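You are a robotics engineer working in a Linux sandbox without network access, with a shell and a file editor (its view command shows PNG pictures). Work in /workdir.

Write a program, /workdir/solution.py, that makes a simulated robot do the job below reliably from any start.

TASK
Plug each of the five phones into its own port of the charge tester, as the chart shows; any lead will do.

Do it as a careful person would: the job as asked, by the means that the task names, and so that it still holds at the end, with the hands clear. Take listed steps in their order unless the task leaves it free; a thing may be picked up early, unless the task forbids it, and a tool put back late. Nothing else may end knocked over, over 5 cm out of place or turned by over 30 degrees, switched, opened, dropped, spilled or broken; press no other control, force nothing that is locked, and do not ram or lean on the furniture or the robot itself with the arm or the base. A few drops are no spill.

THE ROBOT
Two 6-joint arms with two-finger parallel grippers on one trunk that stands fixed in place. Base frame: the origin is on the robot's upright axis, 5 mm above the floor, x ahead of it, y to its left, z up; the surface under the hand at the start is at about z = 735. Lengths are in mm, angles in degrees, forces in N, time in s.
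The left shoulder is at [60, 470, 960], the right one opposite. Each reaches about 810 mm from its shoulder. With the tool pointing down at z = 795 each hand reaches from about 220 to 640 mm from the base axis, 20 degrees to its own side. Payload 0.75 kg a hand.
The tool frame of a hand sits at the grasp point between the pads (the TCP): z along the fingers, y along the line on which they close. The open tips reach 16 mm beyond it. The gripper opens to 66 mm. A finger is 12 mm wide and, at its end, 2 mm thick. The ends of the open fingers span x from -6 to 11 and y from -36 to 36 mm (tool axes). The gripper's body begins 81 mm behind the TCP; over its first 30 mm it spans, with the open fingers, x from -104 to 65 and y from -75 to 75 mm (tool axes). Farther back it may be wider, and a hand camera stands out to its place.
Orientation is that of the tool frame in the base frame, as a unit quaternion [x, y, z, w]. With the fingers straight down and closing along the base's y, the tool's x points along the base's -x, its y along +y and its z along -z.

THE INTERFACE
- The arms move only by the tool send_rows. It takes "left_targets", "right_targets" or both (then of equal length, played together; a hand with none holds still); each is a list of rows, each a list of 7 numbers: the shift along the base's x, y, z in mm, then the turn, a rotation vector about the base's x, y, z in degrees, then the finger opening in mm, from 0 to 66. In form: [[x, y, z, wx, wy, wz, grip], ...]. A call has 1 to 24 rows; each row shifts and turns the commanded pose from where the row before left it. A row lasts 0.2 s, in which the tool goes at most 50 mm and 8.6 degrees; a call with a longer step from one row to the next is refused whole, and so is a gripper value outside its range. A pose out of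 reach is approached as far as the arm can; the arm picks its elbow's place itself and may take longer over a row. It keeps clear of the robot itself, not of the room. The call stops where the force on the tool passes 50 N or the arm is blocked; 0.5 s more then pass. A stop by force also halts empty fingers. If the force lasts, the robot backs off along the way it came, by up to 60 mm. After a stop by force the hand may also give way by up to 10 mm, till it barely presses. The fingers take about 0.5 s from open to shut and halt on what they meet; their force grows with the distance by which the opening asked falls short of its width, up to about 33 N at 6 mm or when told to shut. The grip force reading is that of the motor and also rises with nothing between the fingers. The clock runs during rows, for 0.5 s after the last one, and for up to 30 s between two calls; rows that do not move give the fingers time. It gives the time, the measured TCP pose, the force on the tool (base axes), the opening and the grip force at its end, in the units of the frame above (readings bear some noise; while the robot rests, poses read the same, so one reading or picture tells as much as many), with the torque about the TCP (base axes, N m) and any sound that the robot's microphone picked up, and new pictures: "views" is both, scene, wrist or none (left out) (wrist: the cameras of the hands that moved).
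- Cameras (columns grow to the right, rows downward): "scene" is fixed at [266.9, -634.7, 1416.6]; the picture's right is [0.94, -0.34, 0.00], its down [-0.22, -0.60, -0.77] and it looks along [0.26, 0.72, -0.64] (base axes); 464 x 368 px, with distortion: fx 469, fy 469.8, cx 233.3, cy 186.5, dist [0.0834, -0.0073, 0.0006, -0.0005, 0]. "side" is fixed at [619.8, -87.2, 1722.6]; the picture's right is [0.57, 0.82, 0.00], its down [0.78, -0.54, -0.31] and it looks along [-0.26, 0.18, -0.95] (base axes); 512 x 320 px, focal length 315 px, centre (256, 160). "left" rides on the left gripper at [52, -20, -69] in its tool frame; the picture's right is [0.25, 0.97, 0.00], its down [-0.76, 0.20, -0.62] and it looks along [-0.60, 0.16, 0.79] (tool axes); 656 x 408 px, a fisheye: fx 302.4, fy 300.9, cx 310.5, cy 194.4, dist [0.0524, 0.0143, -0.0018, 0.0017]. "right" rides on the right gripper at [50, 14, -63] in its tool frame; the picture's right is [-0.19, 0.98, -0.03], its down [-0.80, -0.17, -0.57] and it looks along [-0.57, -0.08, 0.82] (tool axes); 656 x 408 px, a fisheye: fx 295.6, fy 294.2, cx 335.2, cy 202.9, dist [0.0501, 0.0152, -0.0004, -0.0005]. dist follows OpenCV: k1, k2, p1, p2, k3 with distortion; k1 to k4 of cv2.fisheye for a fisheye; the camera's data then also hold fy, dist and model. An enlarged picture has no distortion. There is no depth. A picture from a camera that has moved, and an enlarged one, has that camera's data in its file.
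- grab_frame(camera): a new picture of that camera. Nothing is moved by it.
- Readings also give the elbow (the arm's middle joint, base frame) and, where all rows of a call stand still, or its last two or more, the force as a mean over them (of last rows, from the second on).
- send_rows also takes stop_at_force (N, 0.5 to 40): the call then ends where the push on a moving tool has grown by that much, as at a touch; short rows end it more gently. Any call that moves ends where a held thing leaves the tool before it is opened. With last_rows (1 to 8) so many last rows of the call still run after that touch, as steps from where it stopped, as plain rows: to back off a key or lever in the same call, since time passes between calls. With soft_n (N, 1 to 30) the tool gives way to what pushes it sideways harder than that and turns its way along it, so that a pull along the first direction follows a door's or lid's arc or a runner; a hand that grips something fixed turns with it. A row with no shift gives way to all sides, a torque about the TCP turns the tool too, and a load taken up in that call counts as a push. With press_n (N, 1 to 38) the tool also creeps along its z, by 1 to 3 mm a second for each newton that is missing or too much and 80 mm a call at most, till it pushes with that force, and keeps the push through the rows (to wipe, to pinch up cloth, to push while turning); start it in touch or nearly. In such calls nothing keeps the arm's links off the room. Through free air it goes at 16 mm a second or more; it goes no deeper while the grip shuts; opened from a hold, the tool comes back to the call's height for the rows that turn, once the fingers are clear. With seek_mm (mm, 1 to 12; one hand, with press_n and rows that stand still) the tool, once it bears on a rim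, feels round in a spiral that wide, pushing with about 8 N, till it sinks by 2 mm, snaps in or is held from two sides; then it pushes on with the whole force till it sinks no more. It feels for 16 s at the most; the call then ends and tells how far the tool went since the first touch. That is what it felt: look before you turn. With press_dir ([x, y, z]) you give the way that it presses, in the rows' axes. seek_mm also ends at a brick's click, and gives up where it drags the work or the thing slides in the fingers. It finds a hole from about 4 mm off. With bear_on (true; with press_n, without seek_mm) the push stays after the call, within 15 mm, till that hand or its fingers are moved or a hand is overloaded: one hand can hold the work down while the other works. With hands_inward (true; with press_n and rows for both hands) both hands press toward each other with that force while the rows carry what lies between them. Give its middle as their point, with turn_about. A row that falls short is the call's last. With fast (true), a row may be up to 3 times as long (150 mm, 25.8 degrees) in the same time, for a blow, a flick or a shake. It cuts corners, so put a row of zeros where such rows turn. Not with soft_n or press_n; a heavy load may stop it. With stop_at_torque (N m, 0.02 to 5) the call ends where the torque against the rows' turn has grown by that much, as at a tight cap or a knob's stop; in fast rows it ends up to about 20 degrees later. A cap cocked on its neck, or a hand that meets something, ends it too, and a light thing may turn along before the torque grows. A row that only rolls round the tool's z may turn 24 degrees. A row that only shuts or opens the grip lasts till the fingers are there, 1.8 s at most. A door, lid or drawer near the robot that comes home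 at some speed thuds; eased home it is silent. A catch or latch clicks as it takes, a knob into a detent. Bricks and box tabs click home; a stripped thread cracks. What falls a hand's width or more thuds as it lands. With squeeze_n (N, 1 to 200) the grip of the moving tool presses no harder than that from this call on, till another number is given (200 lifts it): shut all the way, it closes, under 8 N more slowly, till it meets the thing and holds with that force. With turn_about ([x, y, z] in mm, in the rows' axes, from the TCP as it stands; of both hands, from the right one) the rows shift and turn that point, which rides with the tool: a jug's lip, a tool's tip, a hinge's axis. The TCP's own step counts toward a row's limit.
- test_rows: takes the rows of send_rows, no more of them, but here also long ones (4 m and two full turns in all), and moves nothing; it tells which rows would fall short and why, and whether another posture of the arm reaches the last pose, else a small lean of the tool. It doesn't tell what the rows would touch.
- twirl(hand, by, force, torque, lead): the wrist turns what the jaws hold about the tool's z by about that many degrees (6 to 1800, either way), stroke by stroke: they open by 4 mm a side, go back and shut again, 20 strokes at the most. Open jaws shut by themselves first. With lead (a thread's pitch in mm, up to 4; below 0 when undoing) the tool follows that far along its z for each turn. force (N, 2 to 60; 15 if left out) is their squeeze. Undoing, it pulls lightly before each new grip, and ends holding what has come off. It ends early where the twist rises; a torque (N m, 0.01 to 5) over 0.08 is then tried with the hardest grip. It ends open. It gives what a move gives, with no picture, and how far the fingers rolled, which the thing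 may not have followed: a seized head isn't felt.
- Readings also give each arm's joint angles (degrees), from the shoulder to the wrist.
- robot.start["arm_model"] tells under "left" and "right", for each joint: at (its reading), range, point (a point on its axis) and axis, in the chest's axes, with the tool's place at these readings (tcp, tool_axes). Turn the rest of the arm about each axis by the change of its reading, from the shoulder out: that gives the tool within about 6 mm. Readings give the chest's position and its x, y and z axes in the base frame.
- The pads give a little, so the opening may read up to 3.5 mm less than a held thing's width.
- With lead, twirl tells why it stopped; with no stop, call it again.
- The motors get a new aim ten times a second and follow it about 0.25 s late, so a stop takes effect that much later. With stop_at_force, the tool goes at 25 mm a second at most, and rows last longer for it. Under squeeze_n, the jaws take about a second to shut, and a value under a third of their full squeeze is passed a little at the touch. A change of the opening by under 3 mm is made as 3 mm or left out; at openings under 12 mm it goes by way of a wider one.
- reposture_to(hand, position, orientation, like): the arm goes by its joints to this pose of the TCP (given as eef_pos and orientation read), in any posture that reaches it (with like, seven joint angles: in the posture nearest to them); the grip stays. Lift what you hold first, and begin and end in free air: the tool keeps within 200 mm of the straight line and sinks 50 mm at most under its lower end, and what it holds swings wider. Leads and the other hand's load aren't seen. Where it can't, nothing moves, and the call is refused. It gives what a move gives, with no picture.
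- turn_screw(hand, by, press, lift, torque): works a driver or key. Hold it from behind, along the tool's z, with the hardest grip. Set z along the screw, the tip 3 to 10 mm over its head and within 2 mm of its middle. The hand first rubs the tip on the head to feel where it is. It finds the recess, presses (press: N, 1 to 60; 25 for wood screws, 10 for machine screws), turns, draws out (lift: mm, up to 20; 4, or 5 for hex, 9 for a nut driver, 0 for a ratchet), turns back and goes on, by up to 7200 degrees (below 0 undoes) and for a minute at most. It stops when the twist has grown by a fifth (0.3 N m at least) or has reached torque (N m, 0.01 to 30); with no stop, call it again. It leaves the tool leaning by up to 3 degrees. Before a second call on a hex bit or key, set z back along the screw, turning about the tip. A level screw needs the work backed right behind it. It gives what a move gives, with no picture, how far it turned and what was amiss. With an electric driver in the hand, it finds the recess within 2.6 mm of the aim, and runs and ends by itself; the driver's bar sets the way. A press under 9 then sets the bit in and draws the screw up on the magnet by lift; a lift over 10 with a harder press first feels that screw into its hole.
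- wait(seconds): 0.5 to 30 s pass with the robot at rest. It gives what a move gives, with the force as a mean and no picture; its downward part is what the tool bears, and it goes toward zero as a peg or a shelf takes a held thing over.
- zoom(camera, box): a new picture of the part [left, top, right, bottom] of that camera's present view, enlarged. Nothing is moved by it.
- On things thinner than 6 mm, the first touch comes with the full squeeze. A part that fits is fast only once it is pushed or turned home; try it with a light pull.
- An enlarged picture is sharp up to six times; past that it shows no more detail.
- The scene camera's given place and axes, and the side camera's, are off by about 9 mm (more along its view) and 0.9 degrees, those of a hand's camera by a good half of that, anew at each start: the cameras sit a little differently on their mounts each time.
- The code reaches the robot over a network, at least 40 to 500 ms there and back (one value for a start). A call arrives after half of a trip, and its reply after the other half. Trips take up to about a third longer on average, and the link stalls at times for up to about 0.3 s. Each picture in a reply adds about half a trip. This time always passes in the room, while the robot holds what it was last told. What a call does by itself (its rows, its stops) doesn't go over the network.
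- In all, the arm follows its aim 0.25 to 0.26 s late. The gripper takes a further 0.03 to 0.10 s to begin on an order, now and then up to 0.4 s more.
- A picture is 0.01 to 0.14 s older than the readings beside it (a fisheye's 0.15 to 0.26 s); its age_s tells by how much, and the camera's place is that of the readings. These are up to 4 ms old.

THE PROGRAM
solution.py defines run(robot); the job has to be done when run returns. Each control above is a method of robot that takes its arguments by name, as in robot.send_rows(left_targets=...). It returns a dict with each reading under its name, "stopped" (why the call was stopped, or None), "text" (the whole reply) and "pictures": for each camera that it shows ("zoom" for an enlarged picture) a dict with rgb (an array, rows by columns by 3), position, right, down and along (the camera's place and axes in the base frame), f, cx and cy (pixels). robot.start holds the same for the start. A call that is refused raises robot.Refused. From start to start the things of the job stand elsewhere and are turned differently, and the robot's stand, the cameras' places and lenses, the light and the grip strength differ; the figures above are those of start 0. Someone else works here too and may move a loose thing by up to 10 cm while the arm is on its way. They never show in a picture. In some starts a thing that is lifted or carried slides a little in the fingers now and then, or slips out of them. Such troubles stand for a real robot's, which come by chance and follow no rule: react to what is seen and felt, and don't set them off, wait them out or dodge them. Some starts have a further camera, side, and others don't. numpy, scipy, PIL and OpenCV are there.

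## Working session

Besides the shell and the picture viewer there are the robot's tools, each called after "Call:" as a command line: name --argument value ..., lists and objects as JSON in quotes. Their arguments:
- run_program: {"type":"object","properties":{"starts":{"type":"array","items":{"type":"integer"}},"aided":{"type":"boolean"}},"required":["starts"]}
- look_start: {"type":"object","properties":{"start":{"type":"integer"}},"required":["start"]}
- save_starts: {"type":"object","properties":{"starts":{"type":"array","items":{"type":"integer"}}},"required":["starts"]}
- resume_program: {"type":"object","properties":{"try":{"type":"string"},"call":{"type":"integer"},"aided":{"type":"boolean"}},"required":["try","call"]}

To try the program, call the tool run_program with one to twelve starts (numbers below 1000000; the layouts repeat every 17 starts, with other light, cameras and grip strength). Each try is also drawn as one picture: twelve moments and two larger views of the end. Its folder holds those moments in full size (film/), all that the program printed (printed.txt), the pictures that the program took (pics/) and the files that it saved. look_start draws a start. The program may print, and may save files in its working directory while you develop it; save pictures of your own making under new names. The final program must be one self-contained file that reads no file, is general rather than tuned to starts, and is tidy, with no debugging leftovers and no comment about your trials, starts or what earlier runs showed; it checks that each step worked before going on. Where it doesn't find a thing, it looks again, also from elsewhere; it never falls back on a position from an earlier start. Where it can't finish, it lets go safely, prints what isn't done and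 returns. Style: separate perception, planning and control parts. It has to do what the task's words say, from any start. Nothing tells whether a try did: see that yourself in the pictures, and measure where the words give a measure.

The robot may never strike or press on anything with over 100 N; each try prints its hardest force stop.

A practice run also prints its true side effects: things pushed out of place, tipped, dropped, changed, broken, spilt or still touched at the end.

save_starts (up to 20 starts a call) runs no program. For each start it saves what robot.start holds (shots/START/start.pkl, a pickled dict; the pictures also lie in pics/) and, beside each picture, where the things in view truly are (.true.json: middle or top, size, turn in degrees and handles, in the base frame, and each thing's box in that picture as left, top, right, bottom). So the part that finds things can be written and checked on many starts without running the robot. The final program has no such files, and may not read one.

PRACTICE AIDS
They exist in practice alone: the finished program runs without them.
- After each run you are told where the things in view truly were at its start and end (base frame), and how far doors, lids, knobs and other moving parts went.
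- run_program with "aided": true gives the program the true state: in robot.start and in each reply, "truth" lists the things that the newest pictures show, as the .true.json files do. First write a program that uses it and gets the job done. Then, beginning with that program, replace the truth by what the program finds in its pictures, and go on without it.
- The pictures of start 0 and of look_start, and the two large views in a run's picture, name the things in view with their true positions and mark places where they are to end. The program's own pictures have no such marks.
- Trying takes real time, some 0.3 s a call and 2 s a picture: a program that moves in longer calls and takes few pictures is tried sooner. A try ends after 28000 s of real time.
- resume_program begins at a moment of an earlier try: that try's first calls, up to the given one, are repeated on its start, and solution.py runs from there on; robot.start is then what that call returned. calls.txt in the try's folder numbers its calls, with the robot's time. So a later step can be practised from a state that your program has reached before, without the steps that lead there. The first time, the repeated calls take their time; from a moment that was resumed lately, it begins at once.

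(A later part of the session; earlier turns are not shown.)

```bash
cd /workdir && cat src/e_plan.py
```

```text
# ======================================================================================================================
# Planning
# ======================================================================================================================

LEANS, SKEWS = (28, 22, 34, 16, 40, 45, 10), (-15, 15, -26, 26)
BODY_GRIP, MOST_TILT = -3, 38
COVER_COST, HINDRANCE_COST, OUT_OF_REACH_COST, WIDE_EARLY_COST = 8, 6, 5, 7
REPEAT_COST, MOVE_COST, OVERHANG_COST = 2.5, 1.8, 4


def seen_from(frames, points):
    """The x, y and z of some points in each of some frames."""
    return np.moveaxis((points - frames[..., None, :3, 3]) @ frames[..., :3, :3], -1, 0)


def exposure(frames, cord, doubt, lean=LEANS[0]):
    """How surely, from 0 to 1, a cord passes where the fingers would close on plugs in given poses."""
    x, y, z = seen_from(frames, cord)
    rear = -8 - z.clip(0) * np.tan(np.radians(lean + 11))
    distances = np.hypot(x - np.clip(x, rear, -2), y) - np.interp(z, (0, 10), (4, 10)) - 0.4 * doubt
    return np.clip(1 - distances.min(-1) / doubt, 0, 1)


def meet(lines, others):
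    """Whether each of some lines crosses each of some others, seen from above."""
    return np.array([[KDTree(line[:, :2]).query(other[:, :2])[0].min() < 6 for other in others] for line in lines])


def hanging_course(plug, socket, table):
    """Where a plug's cord will hang once it is plugged in."""
    part = np.linspace(0, 1, 25)[:, None]
    start, bend = apply(socket.frame, [(-31, 0, 0), (-75, 0, 0)])
    course = (1 - part) ** 2 * start + 2 * part * (1 - part) * bend + part ** 2 * plug.pivot
    course[:, 2] = table + sag(np.linalg.norm((course - start)[:, :2], axis=1))
    return course


@dataclass(eq=False)
class Pinch:
    """A way of taking a lying plug by its body or cord. The spot is a pose under the fingers, in the plug's frame.

    Fingers that come down with a skew turn the plug by that angle as they close.
    """
    plug: Plug
    part: str
    spot: np.ndarray
    width: float
    lean: float
    skew: float = 0

    def tool(self, frame):
        """The tool's pose while it holds the plug in a given pose."""
        return frame @ self.spot @ hand_pose((0, 0, 0), 0, self.lean)

    @property
    def breadth(self):
        """The room that the plug takes up between the open fingers."""
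        return (self.width + 15 * abs(np.sin(np.radians(self.skew)))) / np.cos(np.radians(self.skew))

    def gaps(self):
        """The free room for the fingers to the left and to the right."""
        x, y, _ = apply(inverse(level((0, 0, 0), self.skew) @ self.spot), self.plug.marks).T
        beside = y[(x > -1.5 - 7 * np.tan(np.radians(self.lean + 11))) & (x < 10.5)]
        return np.array([np.sort(np.r_[np.abs(beside[beside * side > 0]) - self.breadth / 2, [16] * 3])[2]
                         for side in (1, -1)])

    @property
    def leeways(self):
        return np.clip((self.gaps - 2.5) / 2, 1.5, 5)

    @property
    def opening(self):
        return self.breadth + self.leeways.sum()

    @property
    def stance(self):
        """The plug's pose that the hand goes by. A small tilt is left to come right in the grip."""
        plug = self.plug
        if self.part == "cord":
            return plug.flat
        tilts = beyond(np.degrees(np.arcsin(plug.frame[2, [1, 0]])) * (1, -1), (12, 6)).clip(-MOST_TILT, MOST_TILT)
        place = plug.place if plug.perched else plug.flat[:3, 3]
        return level(place, heading_of(plug.frame)) @ tilted(*tilts) @ level((0, 0, 0), self.skew)

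    @property
    def middle(self):
        """The pose between the pads."""
        return raised(self.stance @ self.spot, 4)

    @property
    def landing(self):
        """The tool's pose when the open fingers stand on the table, or just above what the plug rests on."""
        tool = self.tool(self.stance) @ pose((0, self.leeways @ (0.5, -0.5), 0))
        lowest = apply(tool, grid((-2, 8), (-self.opening / 2, self.opening / 2), (16,)))[:, 2].min() - self.plug.table
        return raised(tool, max(-lowest, min(lowest, 2.5)))

    @property
    def risk(self):
        tightness = np.interp(self.gaps - 4 * (self.part == "cord"), (-1, 1.5, 4, 8), (7, 4, 1.5, 0))
        return tightness.sum() + abs(self.skew) / 10 + 6 * (self.part == "body" and self.plug.on_edge)


def body_pinches(plug, leans=LEANS, turns=(0,), alongs=(BODY_GRIP, -7, 0), skews=(0,)):
    return [Pinch(plug, "body", level((along, 0, -plug.half[2]), turn), 2 * plug.half[1], lean, skew)
            for skew, turn, along, lean in itertools.product(skews, turns, alongs, leans)]


def cord_pinches(plug, index):
    place = (*plug.cord[index, :2], plug.table)
    heading = bearing(plug.cord[index - 2] - plug.cord[index + 1])
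    return [Pinch(plug, "cord", inverse(plug.flat) @ level(place, heading + turn), 2 * PlugShape.CORD, lean)
            for turn in (0, 180) for lean in (12, 0, 25, 38)]


def shifts(plug, bench):
    """Ways to lay a plug down before the rig. Its cord turns it, holds it up where it passes over a hanging one, and
    drags a loose other end along on a long way.

    Gives the poses to which it is carried, those in which it comes to rest and how unsure each way is.
    """
    rig = bench.rig
    spots = apply(rig.frame, grid(np.arange(-190, -40, 14.0), np.arange(*rig.span, 12.0), (0,)))
    spots[:, 2] = rig.table + plug.half[2]
    for other in rig.sockets:
        if other.lead == plug.colour:
            spots = spots[np.linalg.norm(spots - other.frame[:3, 3], axis=1) < 330]
    spots, turns = np.repeat(spots, 3, 0), np.tile((0, -20, 20), len(spots))
    before, after = bearing(plug.place - plug.pivot), bearing(spots - plug.pivot)
    headings = after + 0.55 * wrap(heading_of(plug.frame) - before) + 0.12 * wrap(after - before)
    carried, rests = (np.array([*map(level, spots, headings + kept * turns)]) for kept in (1, 0.3))
    pushed = np.linalg.norm(plug.place - plug.pivot) - np.linalg.norm(spots - plug.pivot, axis=1)
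    way = np.linalg.norm(spots - plug.place, axis=1)
    doubts = way / 150 + np.abs(turns) / 40 + pushed.clip(0) / 30 + (20 + 30 * plug.perched - way).clip(0) / 5
    doubts += (np.abs(wrap(headings + turns - heading_of(plug.frame))) - 60).clip(0) / 25
    if not rig.holds(plug.colour):
        doubts += (way - 90).clip(0) / 45
    for cord in bench.hanging.values():
        x, y, z = seen_from(rests, cord)
        doubts += np.max((z - 4).clip(0) * (np.abs(y) < 8) * np.interp(x, (-110, -60, -10, 0), (0, 1, 1, 0)), 1) / 4
    return carried, rests, doubts


def tows(plug, spot, rig):
    """Ways to drag a plug by a spot of its cord, in the same form.

    The nearer the spot, the more stiffly it follows. A lead whose other end is plugged in springs back a little.
    """
    grip = (plug.flat @ spot)[:3, 3]
    length, carried, rests, doubts = np.linalg.norm(plug.place - grip), [], [], []
    back = level((0, 0, 0), bearing(grip - plug.place))
    follows = np.array([0.88, np.interp(length, (45, 100), (1, 0.65)), 0]) * (0.75 if rig.holds(plug.colour) else 1)
    for turn, way in itertools.product((0, -30, 30, -55, 55, -80, 80), (28, 40, 55, 75)):
        shift = apply(level((0, 0, 0), turn), (way, 0, 0))
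        place = plug.flat[:3, 3] + apply(back, shift * follows)
        swing = wrap(bearing(place - plug.pivot) - bearing(plug.place - plug.pivot))
        carried.append(pose(apply(back, shift)) @ plug.flat)
        rests.append(level(place, heading_of(plug.frame) + swing * np.interp(length, (45, 90), (1.1, 0))))
        doubts.append(1 + way / 100 + length / 200 + abs(turn) / 200 + 4 * plug.perched)
    return np.array(carried), np.array(rests), np.array(doubts)


class Room:
    """The room that the table, the fronts of the tester and the racks, and the plugs in them leave for a hand."""
    BODY = Solid(grid((-104, 75), (-75, 75), (-75, -200)))
    BULGES = np.vstack([grid((-104, 70), (-35, 35), (-81,)), grid((-25, 25), (-75, 75), (-81,))])
    SEATED_PLUG = grid((-38, -24, -12), (-7, 0, 7), (-4, 4))

    def __init__(self, rig):
        across = np.arange(*rig.span, 6.0)
        fronts = [apply(rig.frame, np.c_[behind, across, rig.table - rig.frame[2, 3] + height])
                  for behind, height in (rig.front(across, part) for part in (0.1, 0.4, 0.65, 1))]
        plugs = [apply(socket.frame, self.SEATED_PLUG) for socket in rig.sockets if socket.lead]
        self.table, self.points = rig.table, np.vstack(fronts + plugs) - grid((0,), (0,), range(0, 45, 7))[:, None]

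    def admits(self, arm, tool, opening=26):
        """Whether an arm gets down to a pose without touching anything with its fingers, gripper or camera."""
        fingers = Solid(np.vstack([grid(xs, (-opening / 2 - thick, opening / 2 + thick), (z,))
                                   for xs, thick, z in (((-2, 8), 2, 16), ((-13, 14), 15, -14), ((-25, 25), 35, -81))]))
        points = apply(inverse(tool), self.points)
        return (min(fingers.distance(points).min(), self.BODY.distance(points).min()) > 2
                and apply(tool, self.BULGES)[:, 2].min() > self.table + 5 and arm.model.reaches(raised(tool, 80), tool))


class Crossings:
    """Tells how much each loose plug, once it is plugged in, would hinder each of the others.

    Its cord will hang over some of them, and pushes the other end of its own lead ahead, perhaps under the rig. A wide
    plug had better wait for the slim ones: its own would be rolled over, and other leads move till theirs are in.
    """

    def __init__(self, wishes, rig, cover):
        self.plugs, self.rig, self.cover, self.others = list(wishes), rig, cover, 1 - np.eye(len(wishes))
        self.frames = np.array([plug.flat for plug in wishes])
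        self.courses = np.array([hanging_course(plug, socket, rig.table) for plug, socket in wishes.items()])
        self.present = np.vstack([self.harms(plug, plug.flat[None]) for plug in wishes])
        mouths = np.array([socket.frame @ pose((-25, 0, -20)) for socket in wishes.values()])
        ways = np.linspace(self.frames[:, :3, 3], (mouths @ pose((-30, 0, 0)))[:, :3, 3], 30, axis=1)
        hooks = meet(self.courses, [plug.cord for plug in wishes]) * (0.8 + 1.5 * meet(self.courses, ways))
        self.hindrances = (self.present.T + (exposure(mouths, self.courses[:, None], 10) + hooks) * self.others).sum(1)
        self.hindrances += np.linalg.norm(ways[:, -1] - ways[:, 0], axis=1) / 200
        restless = np.array([not rig.holds(plug.colour, SLIM) for plug in wishes])
        early = (exposure(self.frames, self.courses[:, None], 100) * restless).max(1)
        self.hindrances += [plug.kind is WIDE for plug in wishes] * (1 + WIDE_EARLY_COST * (early + 0.7 * restless))

    def harms(self, plug, frames):
        """For each of some poses of a plug, the harm done to it by plugging in each of the others."""
        index = self.plugs.index(plug)
        pushers = np.array([other.colour == plug.colour and other.kind is SLIM for other in self.plugs])
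        pushed = frames @ pose((38 * (pushers @ self.others[index]), 0, 0))
        nearness = np.interp(apply(inverse(self.rig.frame), frames[:, :3, 3])[:, 0], (-55, -25), (0, OVERHANG_COST))
        buried = nearness + (self.cover(pushed, doubt=18) - self.cover(frames, doubt=18)).clip(0) / 2
        return ((HINDRANCE_COST + 1.5 * self.cover(plug.flat)) * exposure(frames[:, None], self.courses, 18)
                + 2 * exposure(pushed[:, None], self.courses, 25) + np.outer(buried, pushers)) * self.others[index]

    def outlook(self, prices, remoteness, plug, rests, awkwardness):
        """What the next plugging would cost with a plug in each of some other poses, and what harm it does there.

        A plug that is out of reach may stay so, if it is only moved out of the way.
        """
        index, harms = self.plugs.index(plug), self.harms(plug, rests)
        costs = prices + self.hindrances + harms - self.present[index]
        worsening = awkwardness - np.nan_to_num(prices[index], posinf=0).clip(max=3)
        costs += worsening.clip(0, (awkwardness - remoteness).clip(0) + MOVE_COST)[:, None]
        costs[:, index] = awkwardness + self.hindrances[index]
        cords = np.linspace(rests[:, :3, 3], plug.pivot, 25, axis=1)
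        return costs.min(1) + harms.sum(1) / 5 + 3 * exposure(self.frames, cords[:, None], 14) @ self.others[index]


@dataclass
class Step:
    """Take a plug and plug it into its socket, or, given a goal for the tool, bring it to rest in a better pose."""
    cost: float
    arm: object
    pinch: Pinch
    socket: Socket
    goal: np.ndarray = None
    rest: np.ndarray = None

    @property
    def places(self):
        frames = (self.pinch.plug.flat, self.pinch.plug.flat @ self.pinch.spot, self.rest)
        return [frame[:3, 3] for frame in frames if frame is not None]


class Planner:
    def __init__(self, arms, rig, bench, pairs):
        self.arms, self.rig, self.bench, self.pairs = arms, rig, bench, pairs
        self.room = Room(rig)
        self.servers = {socket: self.find_servers(socket) for socket in rig.sockets}
        self.tried, self.moves, self.bound = collections.defaultdict(list), collections.Counter(), {}

    def find_servers(self, socket):
        """Each (arm, lean) with which a plug gets into a socket."""
        for socket.skew in range(6):
            servers = [(arm, lean) for arm in self.arms for lean in LEANS if arm.model.reaches(
                *(socket.frame @ socket.entry(arm.side) @ hand_pose((x, 0, -4), 0, lean) for x in (-45, -12)))]
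            if servers:
                break
        return servers

    def arms_for(self, place):
        return sorted(self.arms, key=lambda arm: -arm.side * place[1])

    def bind(self, colour, socket):
        self.bound[colour] = next(pair for pair in self.pairs if socket in pair)

    def wishes(self):
        """The socket for each loose plug. Leads that are not yet bound to a phone go to one that lies near."""
        plugs, leads = self.bench.loose_plugs(), dict(self.bound)
        colours = sorted({plug.colour for plug in plugs} - set(leads))
        pairs = [pair for pair in self.pairs if pair not in leads.values()]

        def way(colour, phone):
            ends = [plug for plug in plugs if plug.colour == colour]
            middle = np.mean([plug.cord[0] for plug in ends], 0)
            return np.sum((middle - phone.frame[:3, 3]) ** 2) - 1e6 * sum(plug.merit for plug in ends)

        costs = np.reshape([way(colour, phone) for colour in colours for _, phone in pairs], (len(colours), len(pairs)))
        leads.update({colours[i]: pairs[j] for i, j in zip(*linear_sum_assignment(costs))})
        return {plug: socket for plug in plugs for socket in leads.get(plug.colour, ()) if socket.kind is plug.kind}

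    def note(self, step):
        """Remember a step, so that it is tried in another way if it comes to nothing."""
        name = str(step.pinch.plug)
        self.tried[name].append((step.places[1], step.arm, step.pinch.lean, step.goal is None))
        self.moves[name] += step.goal is not None

    def cover(self, frames, lean=LEANS[0], doubt=10):
        """The risk that the fingers catch a hanging cord along with plugs in given poses."""
        exposures = (exposure(frames, cord, doubt, lean) for cord in self.bench.hanging.values())
        return COVER_COST * sum(exposures, np.zeros(frames.shape[:-2]))

    def endangered(self, step):
        """The sockets whose cords the fingers may touch in a step."""
        pinch = step.pinch
        spots = np.array([pinch.middle, pinch.middle if step.rest is None else step.rest @ pinch.spot])
        return [socket for socket, cord in self.bench.hanging.items() if exposure(spots, cord, 12, pinch.lean).any()]

    def price(self, pinch):
        """The risk of a pinch. A wrong cord in the fingers is worst where their opening would not tell of it."""
        plug, middle = pinch.plug, pinch.middle
        crossing = sum(exposure(middle, other.cord, 6) for other in self.bench.loose_plugs() if other is not plug)
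        repeats = sum(np.linalg.norm(place - middle[:3, 3]) < 14 for place, *_ in self.tried[str(plug)])
        cover = self.cover(middle, pinch.lean, 10 + pinch.breadth - pinch.width)
        return pinch.risk + cover * (1 if pinch.part == "cord" else 0.75) + 2 * crossing + REPEAT_COST * repeats

    def dragging(self, pinch, places):
        """The risk of carrying a plug to some places: a hanging cord that is caught with it would be torn out."""
        ways = np.linalg.norm(places - pinch.plug.place, axis=-1)
        return self.cover(pinch.middle, pinch.lean) * np.interp(ways, (50, 150), (0, 1.4))

    def sweeping(self, pinch, frames):
        """The risk of towing a plug to some poses: the fingers sweep along any hanging cord that they meet."""
        ways = np.linalg.norm((frames - pinch.plug.flat)[:, :3, 3], axis=1)
        covers = self.cover(np.linspace(pinch.plug.flat, frames, 6)[1:] @ pinch.spot @ pose((0, 0, 8)), 0)
        return np.maximum.accumulate(covers).mean(0) * ways / 28

    def takers(self, pinches, servers=None):
        """Each (price, arm, pinch) that can be carried out, the safest first."""
        before = [how for _, *how in self.tried[str(pinches[0].plug)]]
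        strained = {arm: lean for arm, lean in sorted(servers or (), key=lambda server: -server[1])}
        offers = []
        for pinch in pinches:
            price = self.price(pinch)
            for arm in self.arms_for(pinch.plug.place):
                if servers is None or (arm, pinch.lean) in servers:
                    extra = before.count([arm, pinch.lean, bool(servers)]) + (strained.get(arm) == pinch.lean)
                    offers.append((price + extra, arm, pinch))
        for price, arm, pinch in sorted(offers, key=lambda offer: round(2 * offer[0])):
            if self.room.admits(arm, pinch.landing, pinch.opening):
                yield price, arm, pinch

    def servers_at(self, rest, socket):
        """Those of a socket's servers that can take a plug in a given pose."""
        return (server for server in self.servers[socket]
                if self.room.admits(server[0], rest @ hand_pose((BODY_GRIP, 0, -4), 0, server[1])))

    def plugging(self, plug, socket):
        """The step that plugs a plug in, or None if no arm can take it as it has to hold it."""
        pinches = body_pinches(plug) + body_pinches(plug, alongs=[BODY_GRIP], skews=SKEWS)
        for price, arm, pinch in self.takers(pinches, self.servers[socket]):
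            return Step(price + self.dragging(pinch, socket.frame[:3, 3]), arm, pinch, socket)
        return None

    def remoteness(self, frames, socket):
        """How far poses of a plug are from the easy reach of the arms that serve its socket."""
        excess = np.min([arm.model.span(frames @ hand_pose((BODY_GRIP, 0, -4), 0, lean)) - arm.model.stretch
                         for arm, lean in self.servers[socket]], 0)
        return np.interp(excess, (-65, -45, -15, 400), (0, 0.7, OUT_OF_REACH_COST, OUT_OF_REACH_COST + 16))

    def awkwardness(self, plug, socket, rests):
        """How hard it would be to plug a plug in from each of some poses."""
        marks = self.bench.marks[(plug.off_cord(self.bench.marks) > 6)
                                 & (np.abs(apply(inverse(plug.flat), self.bench.marks) / (26, 14, 99)).max(1) > 1)]
        axes = rests[:, None, :3, 3] + rests[:, None, :3, 0] * np.array([[-12], [0], [8]])
        room = KDTree(marks).query(axes)[0].min(1)
        askew = np.abs(wrap(bearing(rests[:, :, 0]) - heading_of(self.rig.frame))) - 50
        cramped = TrueArm.NEAREST_TO_TRUNK[0] + 90 - rests[:, 0, 3]
        return (np.interp(room, (9, 16, 28), (5, 1.5, 0)) + askew.clip(0) / 30 + cramped.clip(0) / 15
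                + self.cover(rests) + self.remoteness(rests, socket))

    def best_way(self, takers, socket, carried, rests, costs, limit=np.inf):
        """The cheapest of some ways to move a plug that can be carried out, or None if none is below a limit."""
        best = None
        for index in np.argsort(costs):
            for price, arm, pinch in takers:
                cost = costs[index] + price
                if cost < limit and self.room.admits(arm, goal := pinch.tool(carried[index])):
                    if not any(self.servers_at(rests[index], socket)):
                        cost += 3 + max(OUT_OF_REACH_COST - self.remoteness(rests[index], socket), 0)
                    if cost < limit:
                        best, limit = Step(cost, arm, pinch, socket, goal, rests[index]), cost
                    break
        return best

    def movings(self, plug, socket, outlook, limit):
        """Steps that bring a plug to a better pose, by its body or by its cord."""
        spots = sorted((cord_pinches(plug, index) for index in (range(11, 20) if plug.perched else range(2, 16))),
                       key=lambda pinches: self.price(pinches[0]) + np.linalg.norm(pinches[0].spot[:3, 3]) / 100)
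        for pinches in [body_pinches(plug, (22, 10, 34, 0, 42), (0, 180))] + spots[:5:2]:
            takers = list(itertools.islice(self.takers(pinches), 7))
            if takers and takers[0][0] < limit:
                pinch = takers[0][2]
                if pinch.part == "cord":
                    carried, rests, costs = tows(plug, pinch.spot, self.rig)
                    costs += self.sweeping(pinch, carried)
                else:
                    carried, rests, costs = shifts(plug, self.bench)
                    costs += self.dragging(pinch, rests[:, :3, 3])
                costs += outlook(plug, rests, self.awkwardness(plug, socket, rests))
                if step := self.best_way(takers, socket, carried, rests, costs, limit):
                    limit = step.cost
                    yield step

    def setting_down(self, arm, pinch, socket):
        """The step that lays a held plug on a free spot, or else where it was taken."""
        carried, rests, doubts = shifts(pinch.plug, self.bench)
        costs = doubts + self.awkwardness(pinch.plug, socket, rests)
        return (self.best_way([(0, arm, pinch)], socket, carried, rests, costs)
                or Step(0, arm, pinch, socket, pinch.landing, pinch.plug.frame))

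    def next_step(self):
        """Plug in what is safe to take and hinders no other plug. A plug that no arm can plug in from where it lies is
        moved while there is room; others are only moved where that makes the very next plugging much easier."""
        wishes = self.wishes()
        if not wishes:
            return None
        self.room, crossings = Room(self.rig), Crossings(wishes, self.rig, self.cover)
        direct = [self.plugging(plug, socket) for plug, socket in wishes.items()]
        doubts = np.interp([plug.merit for plug in wishes], (SURE - 0.08, SURE + 0.04), (6, 0))
        prices = np.array([step.cost if step else np.inf for step in direct]) + doubts
        steps = [replace(step, cost=cost) for step, cost in zip(direct, prices + crossings.hindrances) if step]
        for (plug, socket), plugging, doubt in zip(wishes.items(), direct, doubts):
            extra = doubt + MOVE_COST * (self.moves[str(plug)] + 1 if plugging else self.moves[str(plug)] / 3 - 1)
            limit = min([np.inf] + [step.cost for step in steps]) - extra
            if limit > 0.8:
                outlook = functools.partial(crossings.outlook, prices, self.remoteness(plug.flat, socket))
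                steps += [replace(step, cost=step.cost + extra) for step in self.movings(plug, socket, outlook, limit)]
        return min(steps, key=lambda step: step.cost + 0.3 * (not self.bench.is_fresh(step.places[0])), default=None)
```

```bash
cd /workdir && cat src/h_handle.py src/i_job.py src/z_run.py
```

```text
# ======================================================================================================================
# Control: handling a plug
# ======================================================================================================================

PAD_GIVE = 1.05
HIDDEN_SEAT = pose((-2, 0, 0))


class Grasp:
    """Takes a plug off the table and keeps track of its pose in the fingers."""

    def __init__(self, arm, rig, pinch, overhung=False):
        self.arm, self.rig, self.pinch, self.plug = arm, rig, pinch, pinch.plug
        self.overhung, self.hold = overhung, None

    def sight(self, views, spread):
        if self.pinch.part == "body":
            plug, planned = self.plug, self.pinch.stance
            views.append(self.arm.look(plug.place, 80))
            frame = find_lying_plug(views, plug, spread, self.overhung)
            if frame is None:
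                raise NotThere(f"the {plug} is not where it seemed to be")
            plug.frame, plug.measured = frame, True
            change = difference(self.pinch.stance, planned)
            if np.linalg.norm(change[:3]) > 12 or np.linalg.norm(change[3:]) > 18:
                raise Trouble(f"the {plug} lies otherwise than it seemed to")

    def land(self):
        """Set the open fingers down on the table to either side of the plug.

        To part the cords that hang in their way, they stay shut until they are below them.
        """
        arm, views, parting = self.arm, [], self.overhung and self.pinch.part == "cord"
        arm.opening = 0 if parting else self.pinch.opening
        arm.move(raised(self.pinch.landing, 80), raised(self.pinch.landing, 50))
        self.sight(views, [3, 3, 0.5, 2, 2, 4, 0.005])
        glide = Glide(arm, (0, 0, -1))
        glide.back_off(self.pinch.landing, 30)
        glide.advance(self.pinch.landing, -17)
        glide.correct(0.8)
        self.sight(views, [1, 1, 1, 3, 3, 1, 0.005])
        landing = self.pinch.landing
        glide.advance(landing, -6 if parting else -11, rows=3)
        glide.correct(0.5)
        if parting:
            arm.grip(self.pinch.opening)
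        glide.advance(landing, 1.2)
        if arm.tool[2, 3] - landing[2, 3] > (self.plug.half[2] + 0.5 if self.pinch.part == "body" else 3):
            raise Trouble(f"a finger did not get down beside the {self.plug}")

    def close(self, tolerance=0.6):
        """Shut the fingers. Their opening tells whether they have the plug, and nothing else with it."""
        self.arm.grip(0)
        excess = self.arm.width + PAD_GIVE - self.pinch.width
        if not -2 < excess < tolerance:
            other_kind = abs(excess) > 3 and self.pinch.part == "body"
            raise (NotThere if other_kind else Trouble)(f"the fingers closed to {self.arm.width} mm on the {self.plug}")
        seen = inverse(self.arm.tool) @ self.plug.frame
        pitch = -np.degrees(np.arcsin((self.pinch.tool(LEVEL) @ seen)[2, 0]))
        self.hold = inverse(self.pinch.tool(LEVEL)) @ tilted(0, pitch)
        self.hold[[0, 2], 3] = seen[[0, 2], 3]

    def lift(self):
        """Draw the plug out from under whatever hangs over it, and raise it."""
        behind = apply(inverse(self.rig.frame), self.plug.place)[0]
        drawn = pose(-self.rig.frame[:3, 0] * max(behind + 60, 10)) @ self.arm.tool
        self.arm.move(raised(self.arm.tool, 5), raised(drawn, 12), raised(drawn, 58), step=12)

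    def take(self):
        self.land()
        self.close()
        if self.pinch.part == "body":
            self.lift()

    def check(self, view):
        """See how the plug lies in the fingers now."""
        hold = find_held_plug(view, self.plug, self.hold)
        if hold is None or self.arm.width < self.pinch.width - 3.5:
            raise Trouble(f"the {self.plug} has slipped in the fingers")
        self.hold = hold

    def lay_down(self, step):
        if self.pinch.part == "body":
            self.arm.move(raised(step.goal, 58), step=18)
            self.arm.move(raised(step.goal, 1.5), step=8)
        else:
            self.arm.move(raised(self.arm.tool, 8), raised(step.goal, 8), raised(step.goal, 4), step=6)
        self.plug.frame = step.rest

    def let_go(self):
        """Open the fingers, widely where nothing lies beside them, and draw them back."""
        arm = self.arm
        if arm.opening == 0:
            aloft = apply(arm.tool, CORNER)[2] > self.rig.table + 25
            arm.grip(28 if aloft else max(arm.width, self.pinch.width) + 7)
        self.hold = None
        back = -arm.tool[:3, 2]
        arm.send([(*back * 8, 0, 0, 0)] * 3 + [(*back * 6 + (0, 0, 12), 0, 0, 0)] * 3 + [np.zeros(6)] * 2)


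class Insertion:
    """Finds a socket's mouth with the nose of a held plug, and presses the plug home."""
    OFFSETS = grid(np.arange(-3, 3.1, 0.2), np.arange(-3, 3.1, 0.2))
    CATCH, FORCE_LIMIT = 0.95, 44

    def __init__(self, grasp, socket):
        self.grasp, self.arm, self.socket = grasp, grasp.arm, socket
        self.mouth, self.stop = socket.frame @ pose((socket.slide, 0, 0)), 0
        self.length = socket.kind.plug.nose[0] * grasp.plug.scale
        self.glide = Glide(self.arm, socket.frame[:3, 0], self.tip[:3, 3])
        self.misses = []

    @property
    def tip(self):
        return self.grasp.hold @ pose((self.socket.kind.plug.reach * self.grasp.plug.scale, 0, 0))

    @property
    def offset(self):
        """Where the nose's tip is, seen from the mouth."""
        return (inverse(self.mouth) @ self.arm.tool @ self.tip)[:3, 3]

    def tool_at(self, *offset):
        return self.mouth @ pose(offset) @ self.socket.entry(self.arm.side) @ inverse(self.tip)

    def lookout(self):
        """The tool's pose from which the camera sees most of the socket between the fingers."""
        rim, fingers = apply(self.mouth, self.socket.kind.rim.lines[0] * 1.5), Fingers(self.arm.width)
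        return min((self.tool_at(-15, aside, -self.grasp.pinch.lean / 10) for aside in range(-9, 10)),
                   key=lambda tool: fingers.hide(self.arm.mount[:3, 3], apply(inverse(tool), rim)).sum())

    def sight(self, contact, may_rise):
        """Measure the plug and the mouth in one picture, or from above if the hand hides the mouth."""
        self.arm.move(self.lookout(), step=10)
        view = self.arm.look(apply(self.arm.tool @ self.grasp.hold, (5, 0, 1)), 60)
        self.grasp.check(view)
        if not self.locate(view, 1.5, contact) and may_rise:
            self.arm.move(self.tool_at(-14, -16 * np.sign(self.arm.mount[1, 3]), 42), step=15)
            self.locate(self.arm.look(self.mouth[:3, 3], 60), 2.5, contact)
            self.arm.move(self.tool_at(-15, 0, 0), step=10)

    def locate(self, view, spread, contact):
        """Put the mouth on its line of sight. A phone may have slid along its rack, and where the tool has had
        contact beside the mouth, that tells best how far ahead it is."""
        fit = find_socket(view, replace(self.socket, frame=self.mouth), self.grasp.plug.scale, spread, 0.45)
        if fit:
            ray = (fit.place - view.eye) / ((fit.place - view.eye) @ self.mouth[:3, 0])
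            slid = (self.mouth[2, 3] - fit.place[2]) / ray[2] * (self.socket.kind is SLIM)
            if contact is not None and slid > -0.8:
                felt = (inverse(self.mouth) @ contact @ self.tip)[0, 3]
                slid += 0.8 * np.clip(felt - 0.4 - slid, -4, 3)
                self.stop = np.clip(apply(inverse(self.socket.frame), fit.place + slid * ray)[0], -3, 3)
            self.mouth[:3, 3] = fit.place + slid * ray * (contact is not None or slid < -1.7)
        return fit is not None

    def catches(self, offset):
        return 1 / (1 + (np.abs(self.OFFSETS - offset).max(1) / self.CATCH) ** 6)

    def touch(self):
        """Set the nose on the spot where the mouth most likely is."""
        odds = (1 + (self.OFFSETS ** 2 / (0.8, 1.4)).sum(1)) ** -3.0
        for miss in self.misses:
            odds *= 1 - 0.85 * self.catches(apply(inverse(self.mouth), miss)[1:])
        target = self.tool_at(0, *max(self.OFFSETS, key=lambda offset: self.catches(offset) @ odds))
        self.glide.back_off(target, 16)
        for distance, share in ((-8, 0.8), (-3.5, 0.5)):
            self.glide.advance(target, distance)
            self.glide.correct(share)
        self.glide.advance(target, 1.5)
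        self.misses.append((self.arm.tool @ self.tip)[:3, 3])
        for distance in np.arange(self.slack, 4, -6)[::-1]:
            self.glide.advance(target, distance)
        return target

    @property
    def slack(self):
        """How far a phone will slide before it meets its stop."""
        return max(0, (inverse(self.mouth) @ self.socket.frame)[0, 3] + self.stop)

    def press(self, target):
        """Push on, the harder the deeper the nose is, until the plug snaps home. Tells whether it did."""
        snaps, effort, bearable, depth = self.arm.heard.count("snap"), 3, 3, self.offset[0]
        with contextlib.suppress(Stopped):
            while self.arm.heard.count("snap") == snaps:
                way = self.slack + self.length - depth
                allowed = min(np.interp(way, (4.3, 6.8), (28, 11)), bearable)
                if effort > allowed + 4 or way < -5 or np.abs(self.offset[1:]).max() > 3.3:
                    break
                force = min(effort, allowed)
                self.glide.advance(target, depth + (2 if effort < 8 else 1), force=force)
                bearable = (force + 3) * self.FORCE_LIMIT / max(self.arm.force, 1) - 3
                gain, depth = self.offset[0] - depth, self.offset[0]
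                effort += 5 * (gain < 1.2)
        self.glide.advance(target, self.offset[0])
        return self.arm.heard.count("snap") > snaps

    def looks_home(self):
        """Whether the nose is deep in the mouth, and not merely pushed back in the fingers."""
        if self.offset[0] > self.slack + self.length - 2:
            self.grasp.check(self.arm.look(apply(self.arm.tool, self.grasp.hold[:3, 3]), 60))
        return self.offset[0] > self.slack + self.length - 2 and np.abs(self.offset[1:]).max() < 2.8

    def carry_out(self):
        """Put the plug in. Tells whether it was heard to snap home."""
        self.arm.move(self.tool_at(-38, 0, 22), raised(self.lookout(), 20), step=18)
        contact = None
        for attempt in range(6):
            self.sight(contact, may_rise=attempt in (0, 3))
            target = self.touch()
            if (snapped := self.press(target)) or self.looks_home():
                return snapped
            contact = self.arm.tool
            self.glide.back_off(target, 4, rows=8)
            self.arm.move(self.tool_at(-12, 0, 0), step=4)
        raise Trouble(f"the {self.grasp.plug} does not go into {self.socket.name}")


def sight_seat(arm, rig, socket):
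    """How a plug sits in a socket, or None if the mouth is empty. A hidden plug counts as not quite home."""
    place, scale = apply(socket.frame, (-18, 0, 0)), rig.scale(socket.kind)
    arm.opening, socket.slide = 66, 0
    face(arm, place, heading_of(socket.frame), 25, 50, 20)
    view = arm.look(place, 70)
    seat = find_seated_plug(view, socket, scale)
    if seat is not None or is_empty(view, socket, scale):
        return seat
    place, views = apply(socket.frame, (-48, 0, -8)), []
    for turn, *stance in ((-30, 25, 90, 12), (12, 55, 80, 20)):
        face(arm, place, heading_of(socket.frame) + arm.side * turn, *stance)
        views.append(arm.look(place, 130))
    seat = find_stray_plug(views, socket, scale)
    if seat is None and socket.kind is SLIM:
        socket.slide = find_slide(views[-1], socket, scale)
    return HIDDEN_SEAT if seat is None and not socket.slide else seat


def press_home(arm, lean, rig, socket, seat):
    """Take hold of a plug that stands out of its socket, set it straight and push it in. Tells whether it snapped."""
    plug = Plug(socket.kind, socket.lead, socket.frame, rig.scale(socket.kind))
    middle = pose((-plug.half[0], 0, 0))
    plug.frame = socket.frame @ seat @ middle
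    off = beyond(difference(seat @ middle, middle), (0, 1.5, 1, 12, 8, 14))
    grasp = Grasp(arm, rig, body_pinches(plug, [min(lean, 52 + off[4])])[0])
    stance = socket.frame @ pose(off[:3]) @ socket.entry(arm.side) @ middle
    tool = raised(grasp.pinch.tool(stance @ pose(turn=off[3:].clip(-MOST_TILT, MOST_TILT))), -1.5)
    arm.opening = grasp.pinch.width + 10
    arm.move(raised(tool, 45), raised(tool, 25))
    try:
        glide = Glide(arm, (0, 0, -1))
        glide.back_off(tool, 30)
        glide.advance(tool, -12)
        glide.correct(0.8)
        glide.advance(tool, 0)
        grasp.close(tolerance=1.5)
        with contextlib.suppress(Trouble):
            grasp.check(arm.look(plug.place, 60))
        insertion = Insertion(grasp, socket)
        arm.move(insertion.tool_at(insertion.offset[0], 0, 0), step=15)
        target = insertion.tool_at(0, 0, 0)
        insertion.glide.back_off(target, -insertion.offset[0])
        return insertion.press(target)
    finally:
        grasp.let_go()


# ======================================================================================================================
# The job
# ======================================================================================================================

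class Job:
    MOST_STEPS, MOST_SWEEPS = 60, 20

    def __init__(self, arms):
        self.arms = arms
        self.rig, colours = survey(arms)
        order = match_colours(sight_chart(arms, self.rig), [colours[phone] for phone in self.rig.phones])
        self.pairs = [(port, self.rig.phones[index]) for port, index in zip(self.rig.ports, order)]
        for port, phone in self.pairs:
            phone.name = f"the phone for {port.name}"
        self.bench = Bench(self.rig)
        self.planner = Planner(arms, self.rig, self.bench, self.pairs)
        self.steps = self.sweeps = 0

    @property
    def empty_sockets(self):
        return [socket for pair in self.pairs for socket in pair if not socket.lead]

    @property
    def popped(self):
        """Whether a plug was heard to come loose."""
        return any("pop" in arm.heard for arm in self.arms)

    def use(self, arm):
        for other in self.arms:
            if other is not arm and not other.parked:
                other.park()
        return arm

    def look_at(self, place, height=270):
        place, missing = np.r_[place[:2], self.rig.table], self.bench.missing_kinds() if self.sweeps > 1 else []
        self.bench.watched.append(place)
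        for arm in self.planner.arms_for(place):
            if (stance := overlook(arm, place, height)) is not None:
                self.use(arm).opening = 66
                arm.move(stance)
                self.bench.take_in(arm.look(place, 120), place, missing)
                break

    def sweep(self):
        """Look over the table before the rig, each time from other places."""
        behind, first, height = ((-85, 10, 290), (-170, 60, 290), (-50, 50, 230), (-130, -40, 240))[self.sweeps % 4]
        self.sweeps += 1
        for across in np.arange(self.rig.span[0] + first, self.rig.span[1] + 60, 120):
            self.look_at(apply(self.rig.frame, (behind, across, 0)), height)
        for plug in self.planner.wishes():
            if plug.merit < SURE + 0.05:
                self.look_at(plug.place, 220)

    def next_step(self):
        """The best step, planned on new pictures of the places that it touches."""
        for looks in itertools.count():
            step = self.planner.next_step()
            places = step.places[:3 if looks < 6 else 1] if step else []
            stale = [place for place in places if not self.bench.is_fresh(place)]
            if not stale:
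                return step
            self.look_at(stale[0])

    def put_back(self, grasp, socket):
        """Lay a plug that is still in the fingers on a free spot, unless its nose is in the socket."""
        arm, plug = grasp.arm, grasp.plug
        if grasp.hold is not None and arm.width > 6:
            distance = np.linalg.norm(difference(arm.tool @ grasp.hold, socket.frame)[:3])
            if distance > plug.kind.plug.reach * plug.scale - 3:
                arm.send([(*self.rig.frame[:3, 0] * -3, 0, 0, 0)] * 4 + [(-2, 0, 6, 0, 0, 0)] * 4)
                grasp.lay_down(self.planner.setting_down(arm, grasp.pinch, socket))

    def check_seat(self, socket):
        """See whether a plug is home in a socket, and press it home if not. Tells whether all was well at once."""
        for attempt in range(4):
            arm, lean = min(self.planner.servers[socket], key=lambda server: server[0].parked)
            seat = sight_seat(self.use(arm), self.rig, socket)
            socket.home = is_home(seat, socket.presses)
            if seat is not None and (socket.home or attempt == 3):
                return socket.home and attempt == 0
            if seat is None or not self.press(arm, lean, socket, seat):
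                break
        socket.lead, socket.presses = None, 0
        del self.bench.hanging[socket]
        return False

    def press(self, arm, lean, socket, seat):
        """Press a plug home. Tells whether the fingers found one."""
        print(f"Pressing the plug in {socket.name} home.")
        try:
            socket.presses = 2 if press_home(arm, lean, self.rig, socket, seat) else socket.presses + 1
        except Trouble as trouble:
            print(f"Looking anew, since {trouble}.")
            return not (isinstance(trouble, NotThere) and seat is HIDDEN_SEAT)
        finally:
            arm.park()
        return True

    def carry_out(self, step):
        arm, plug, socket = self.use(step.arm), step.pinch.plug, step.socket
        endangered, offered = self.planner.endangered(step), False
        grasp = Grasp(arm, self.rig, step.pinch, overhung=bool(endangered))
        self.steps += 1
        self.planner.note(step)
        self.bench.watched.clear()
        try:
            grasp.take()
            self.planner.bind(plug.colour, socket)
            if step.goal is None:
                offered = True
                socket.presses = 2 * Insertion(grasp, socket).carry_out()
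            else:
                grasp.lay_down(step)
            grasp.let_go()
        except Trouble as trouble:
            print(f"Trying anew, since {trouble}.")
            if isinstance(trouble, NotThere):
                self.bench.mistaken.append(replace(plug))
            with contextlib.suppress(Trouble):
                self.put_back(grasp, socket)
            with contextlib.suppress(Trouble):
                grasp.let_go()
            arm.park()
        if offered:
            socket.lead, self.bench.hanging[socket] = plug.colour, hanging_course(plug, socket, self.rig.table)
            self.check_seat(socket)
        for other in endangered:
            other.presses = min(other.presses, 1)
            self.check_seat(other)
        if socket.lead:
            self.bench.candidates = [other for other in self.bench.candidates if not other.overlaps(plug)]
        for end in self.bench.loose_plugs():
            if end.colour == plug.colour and not self.bench.is_fresh(end.place):
                self.look_at(end.place)

    def inspect(self):
        """Check every plug that was put in. Tells whether all were home."""
        sockets = sorted((socket for socket in self.rig.sockets if socket.lead), key=lambda socket: socket.frame[1, 3])
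        if self.popped:
            for socket in sockets:
                socket.presses = 0
        for arm in self.arms:
            arm.heard = ""
        return all([self.check_seat(socket) for socket in sockets])

    def go_on(self):
        """Do what comes next. Tells whether the job is done."""
        if not self.empty_sockets or self.popped:
            self.steps += 3
            return self.inspect() and not self.empty_sockets
        all_found = sum(plug.merit > SURE for plug in self.planner.wishes()) == len(self.empty_sockets)
        if (all_found or self.sweeps >= 2 + self.steps // 6) and (step := self.next_step()):
            self.carry_out(step)
        else:
            self.sweep()
        return False

    def finish(self):
        while self.steps < self.MOST_STEPS and self.sweeps < self.MOST_SWEEPS:
            try:
                if self.go_on():
                    return
            except Trouble as trouble:
                print(f"Looking anew, since {trouble}.")
                self.steps += 1
                self.use(None)


def run(robot):
    arms, job = [Arm(robot, name) for name in ("left", "right")], None
    try:
        for arm in arms:
            arm.park()
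        job = Job(arms)
        job.finish()
    except Trouble as trouble:
        print(f"Giving up, since {trouble}.")
    for arm in arms:
        with contextlib.suppress(Trouble):
            arm.opening = max(arm.opening, 30)
            arm.park()
    undone = [socket.name for pair in job.pairs for socket in pair if not socket.home] if job else ["any socket"]
    print(f"Not done: no plug is home in {', '.join(undone)}." if undone else "All five phones are plugged in.")
```

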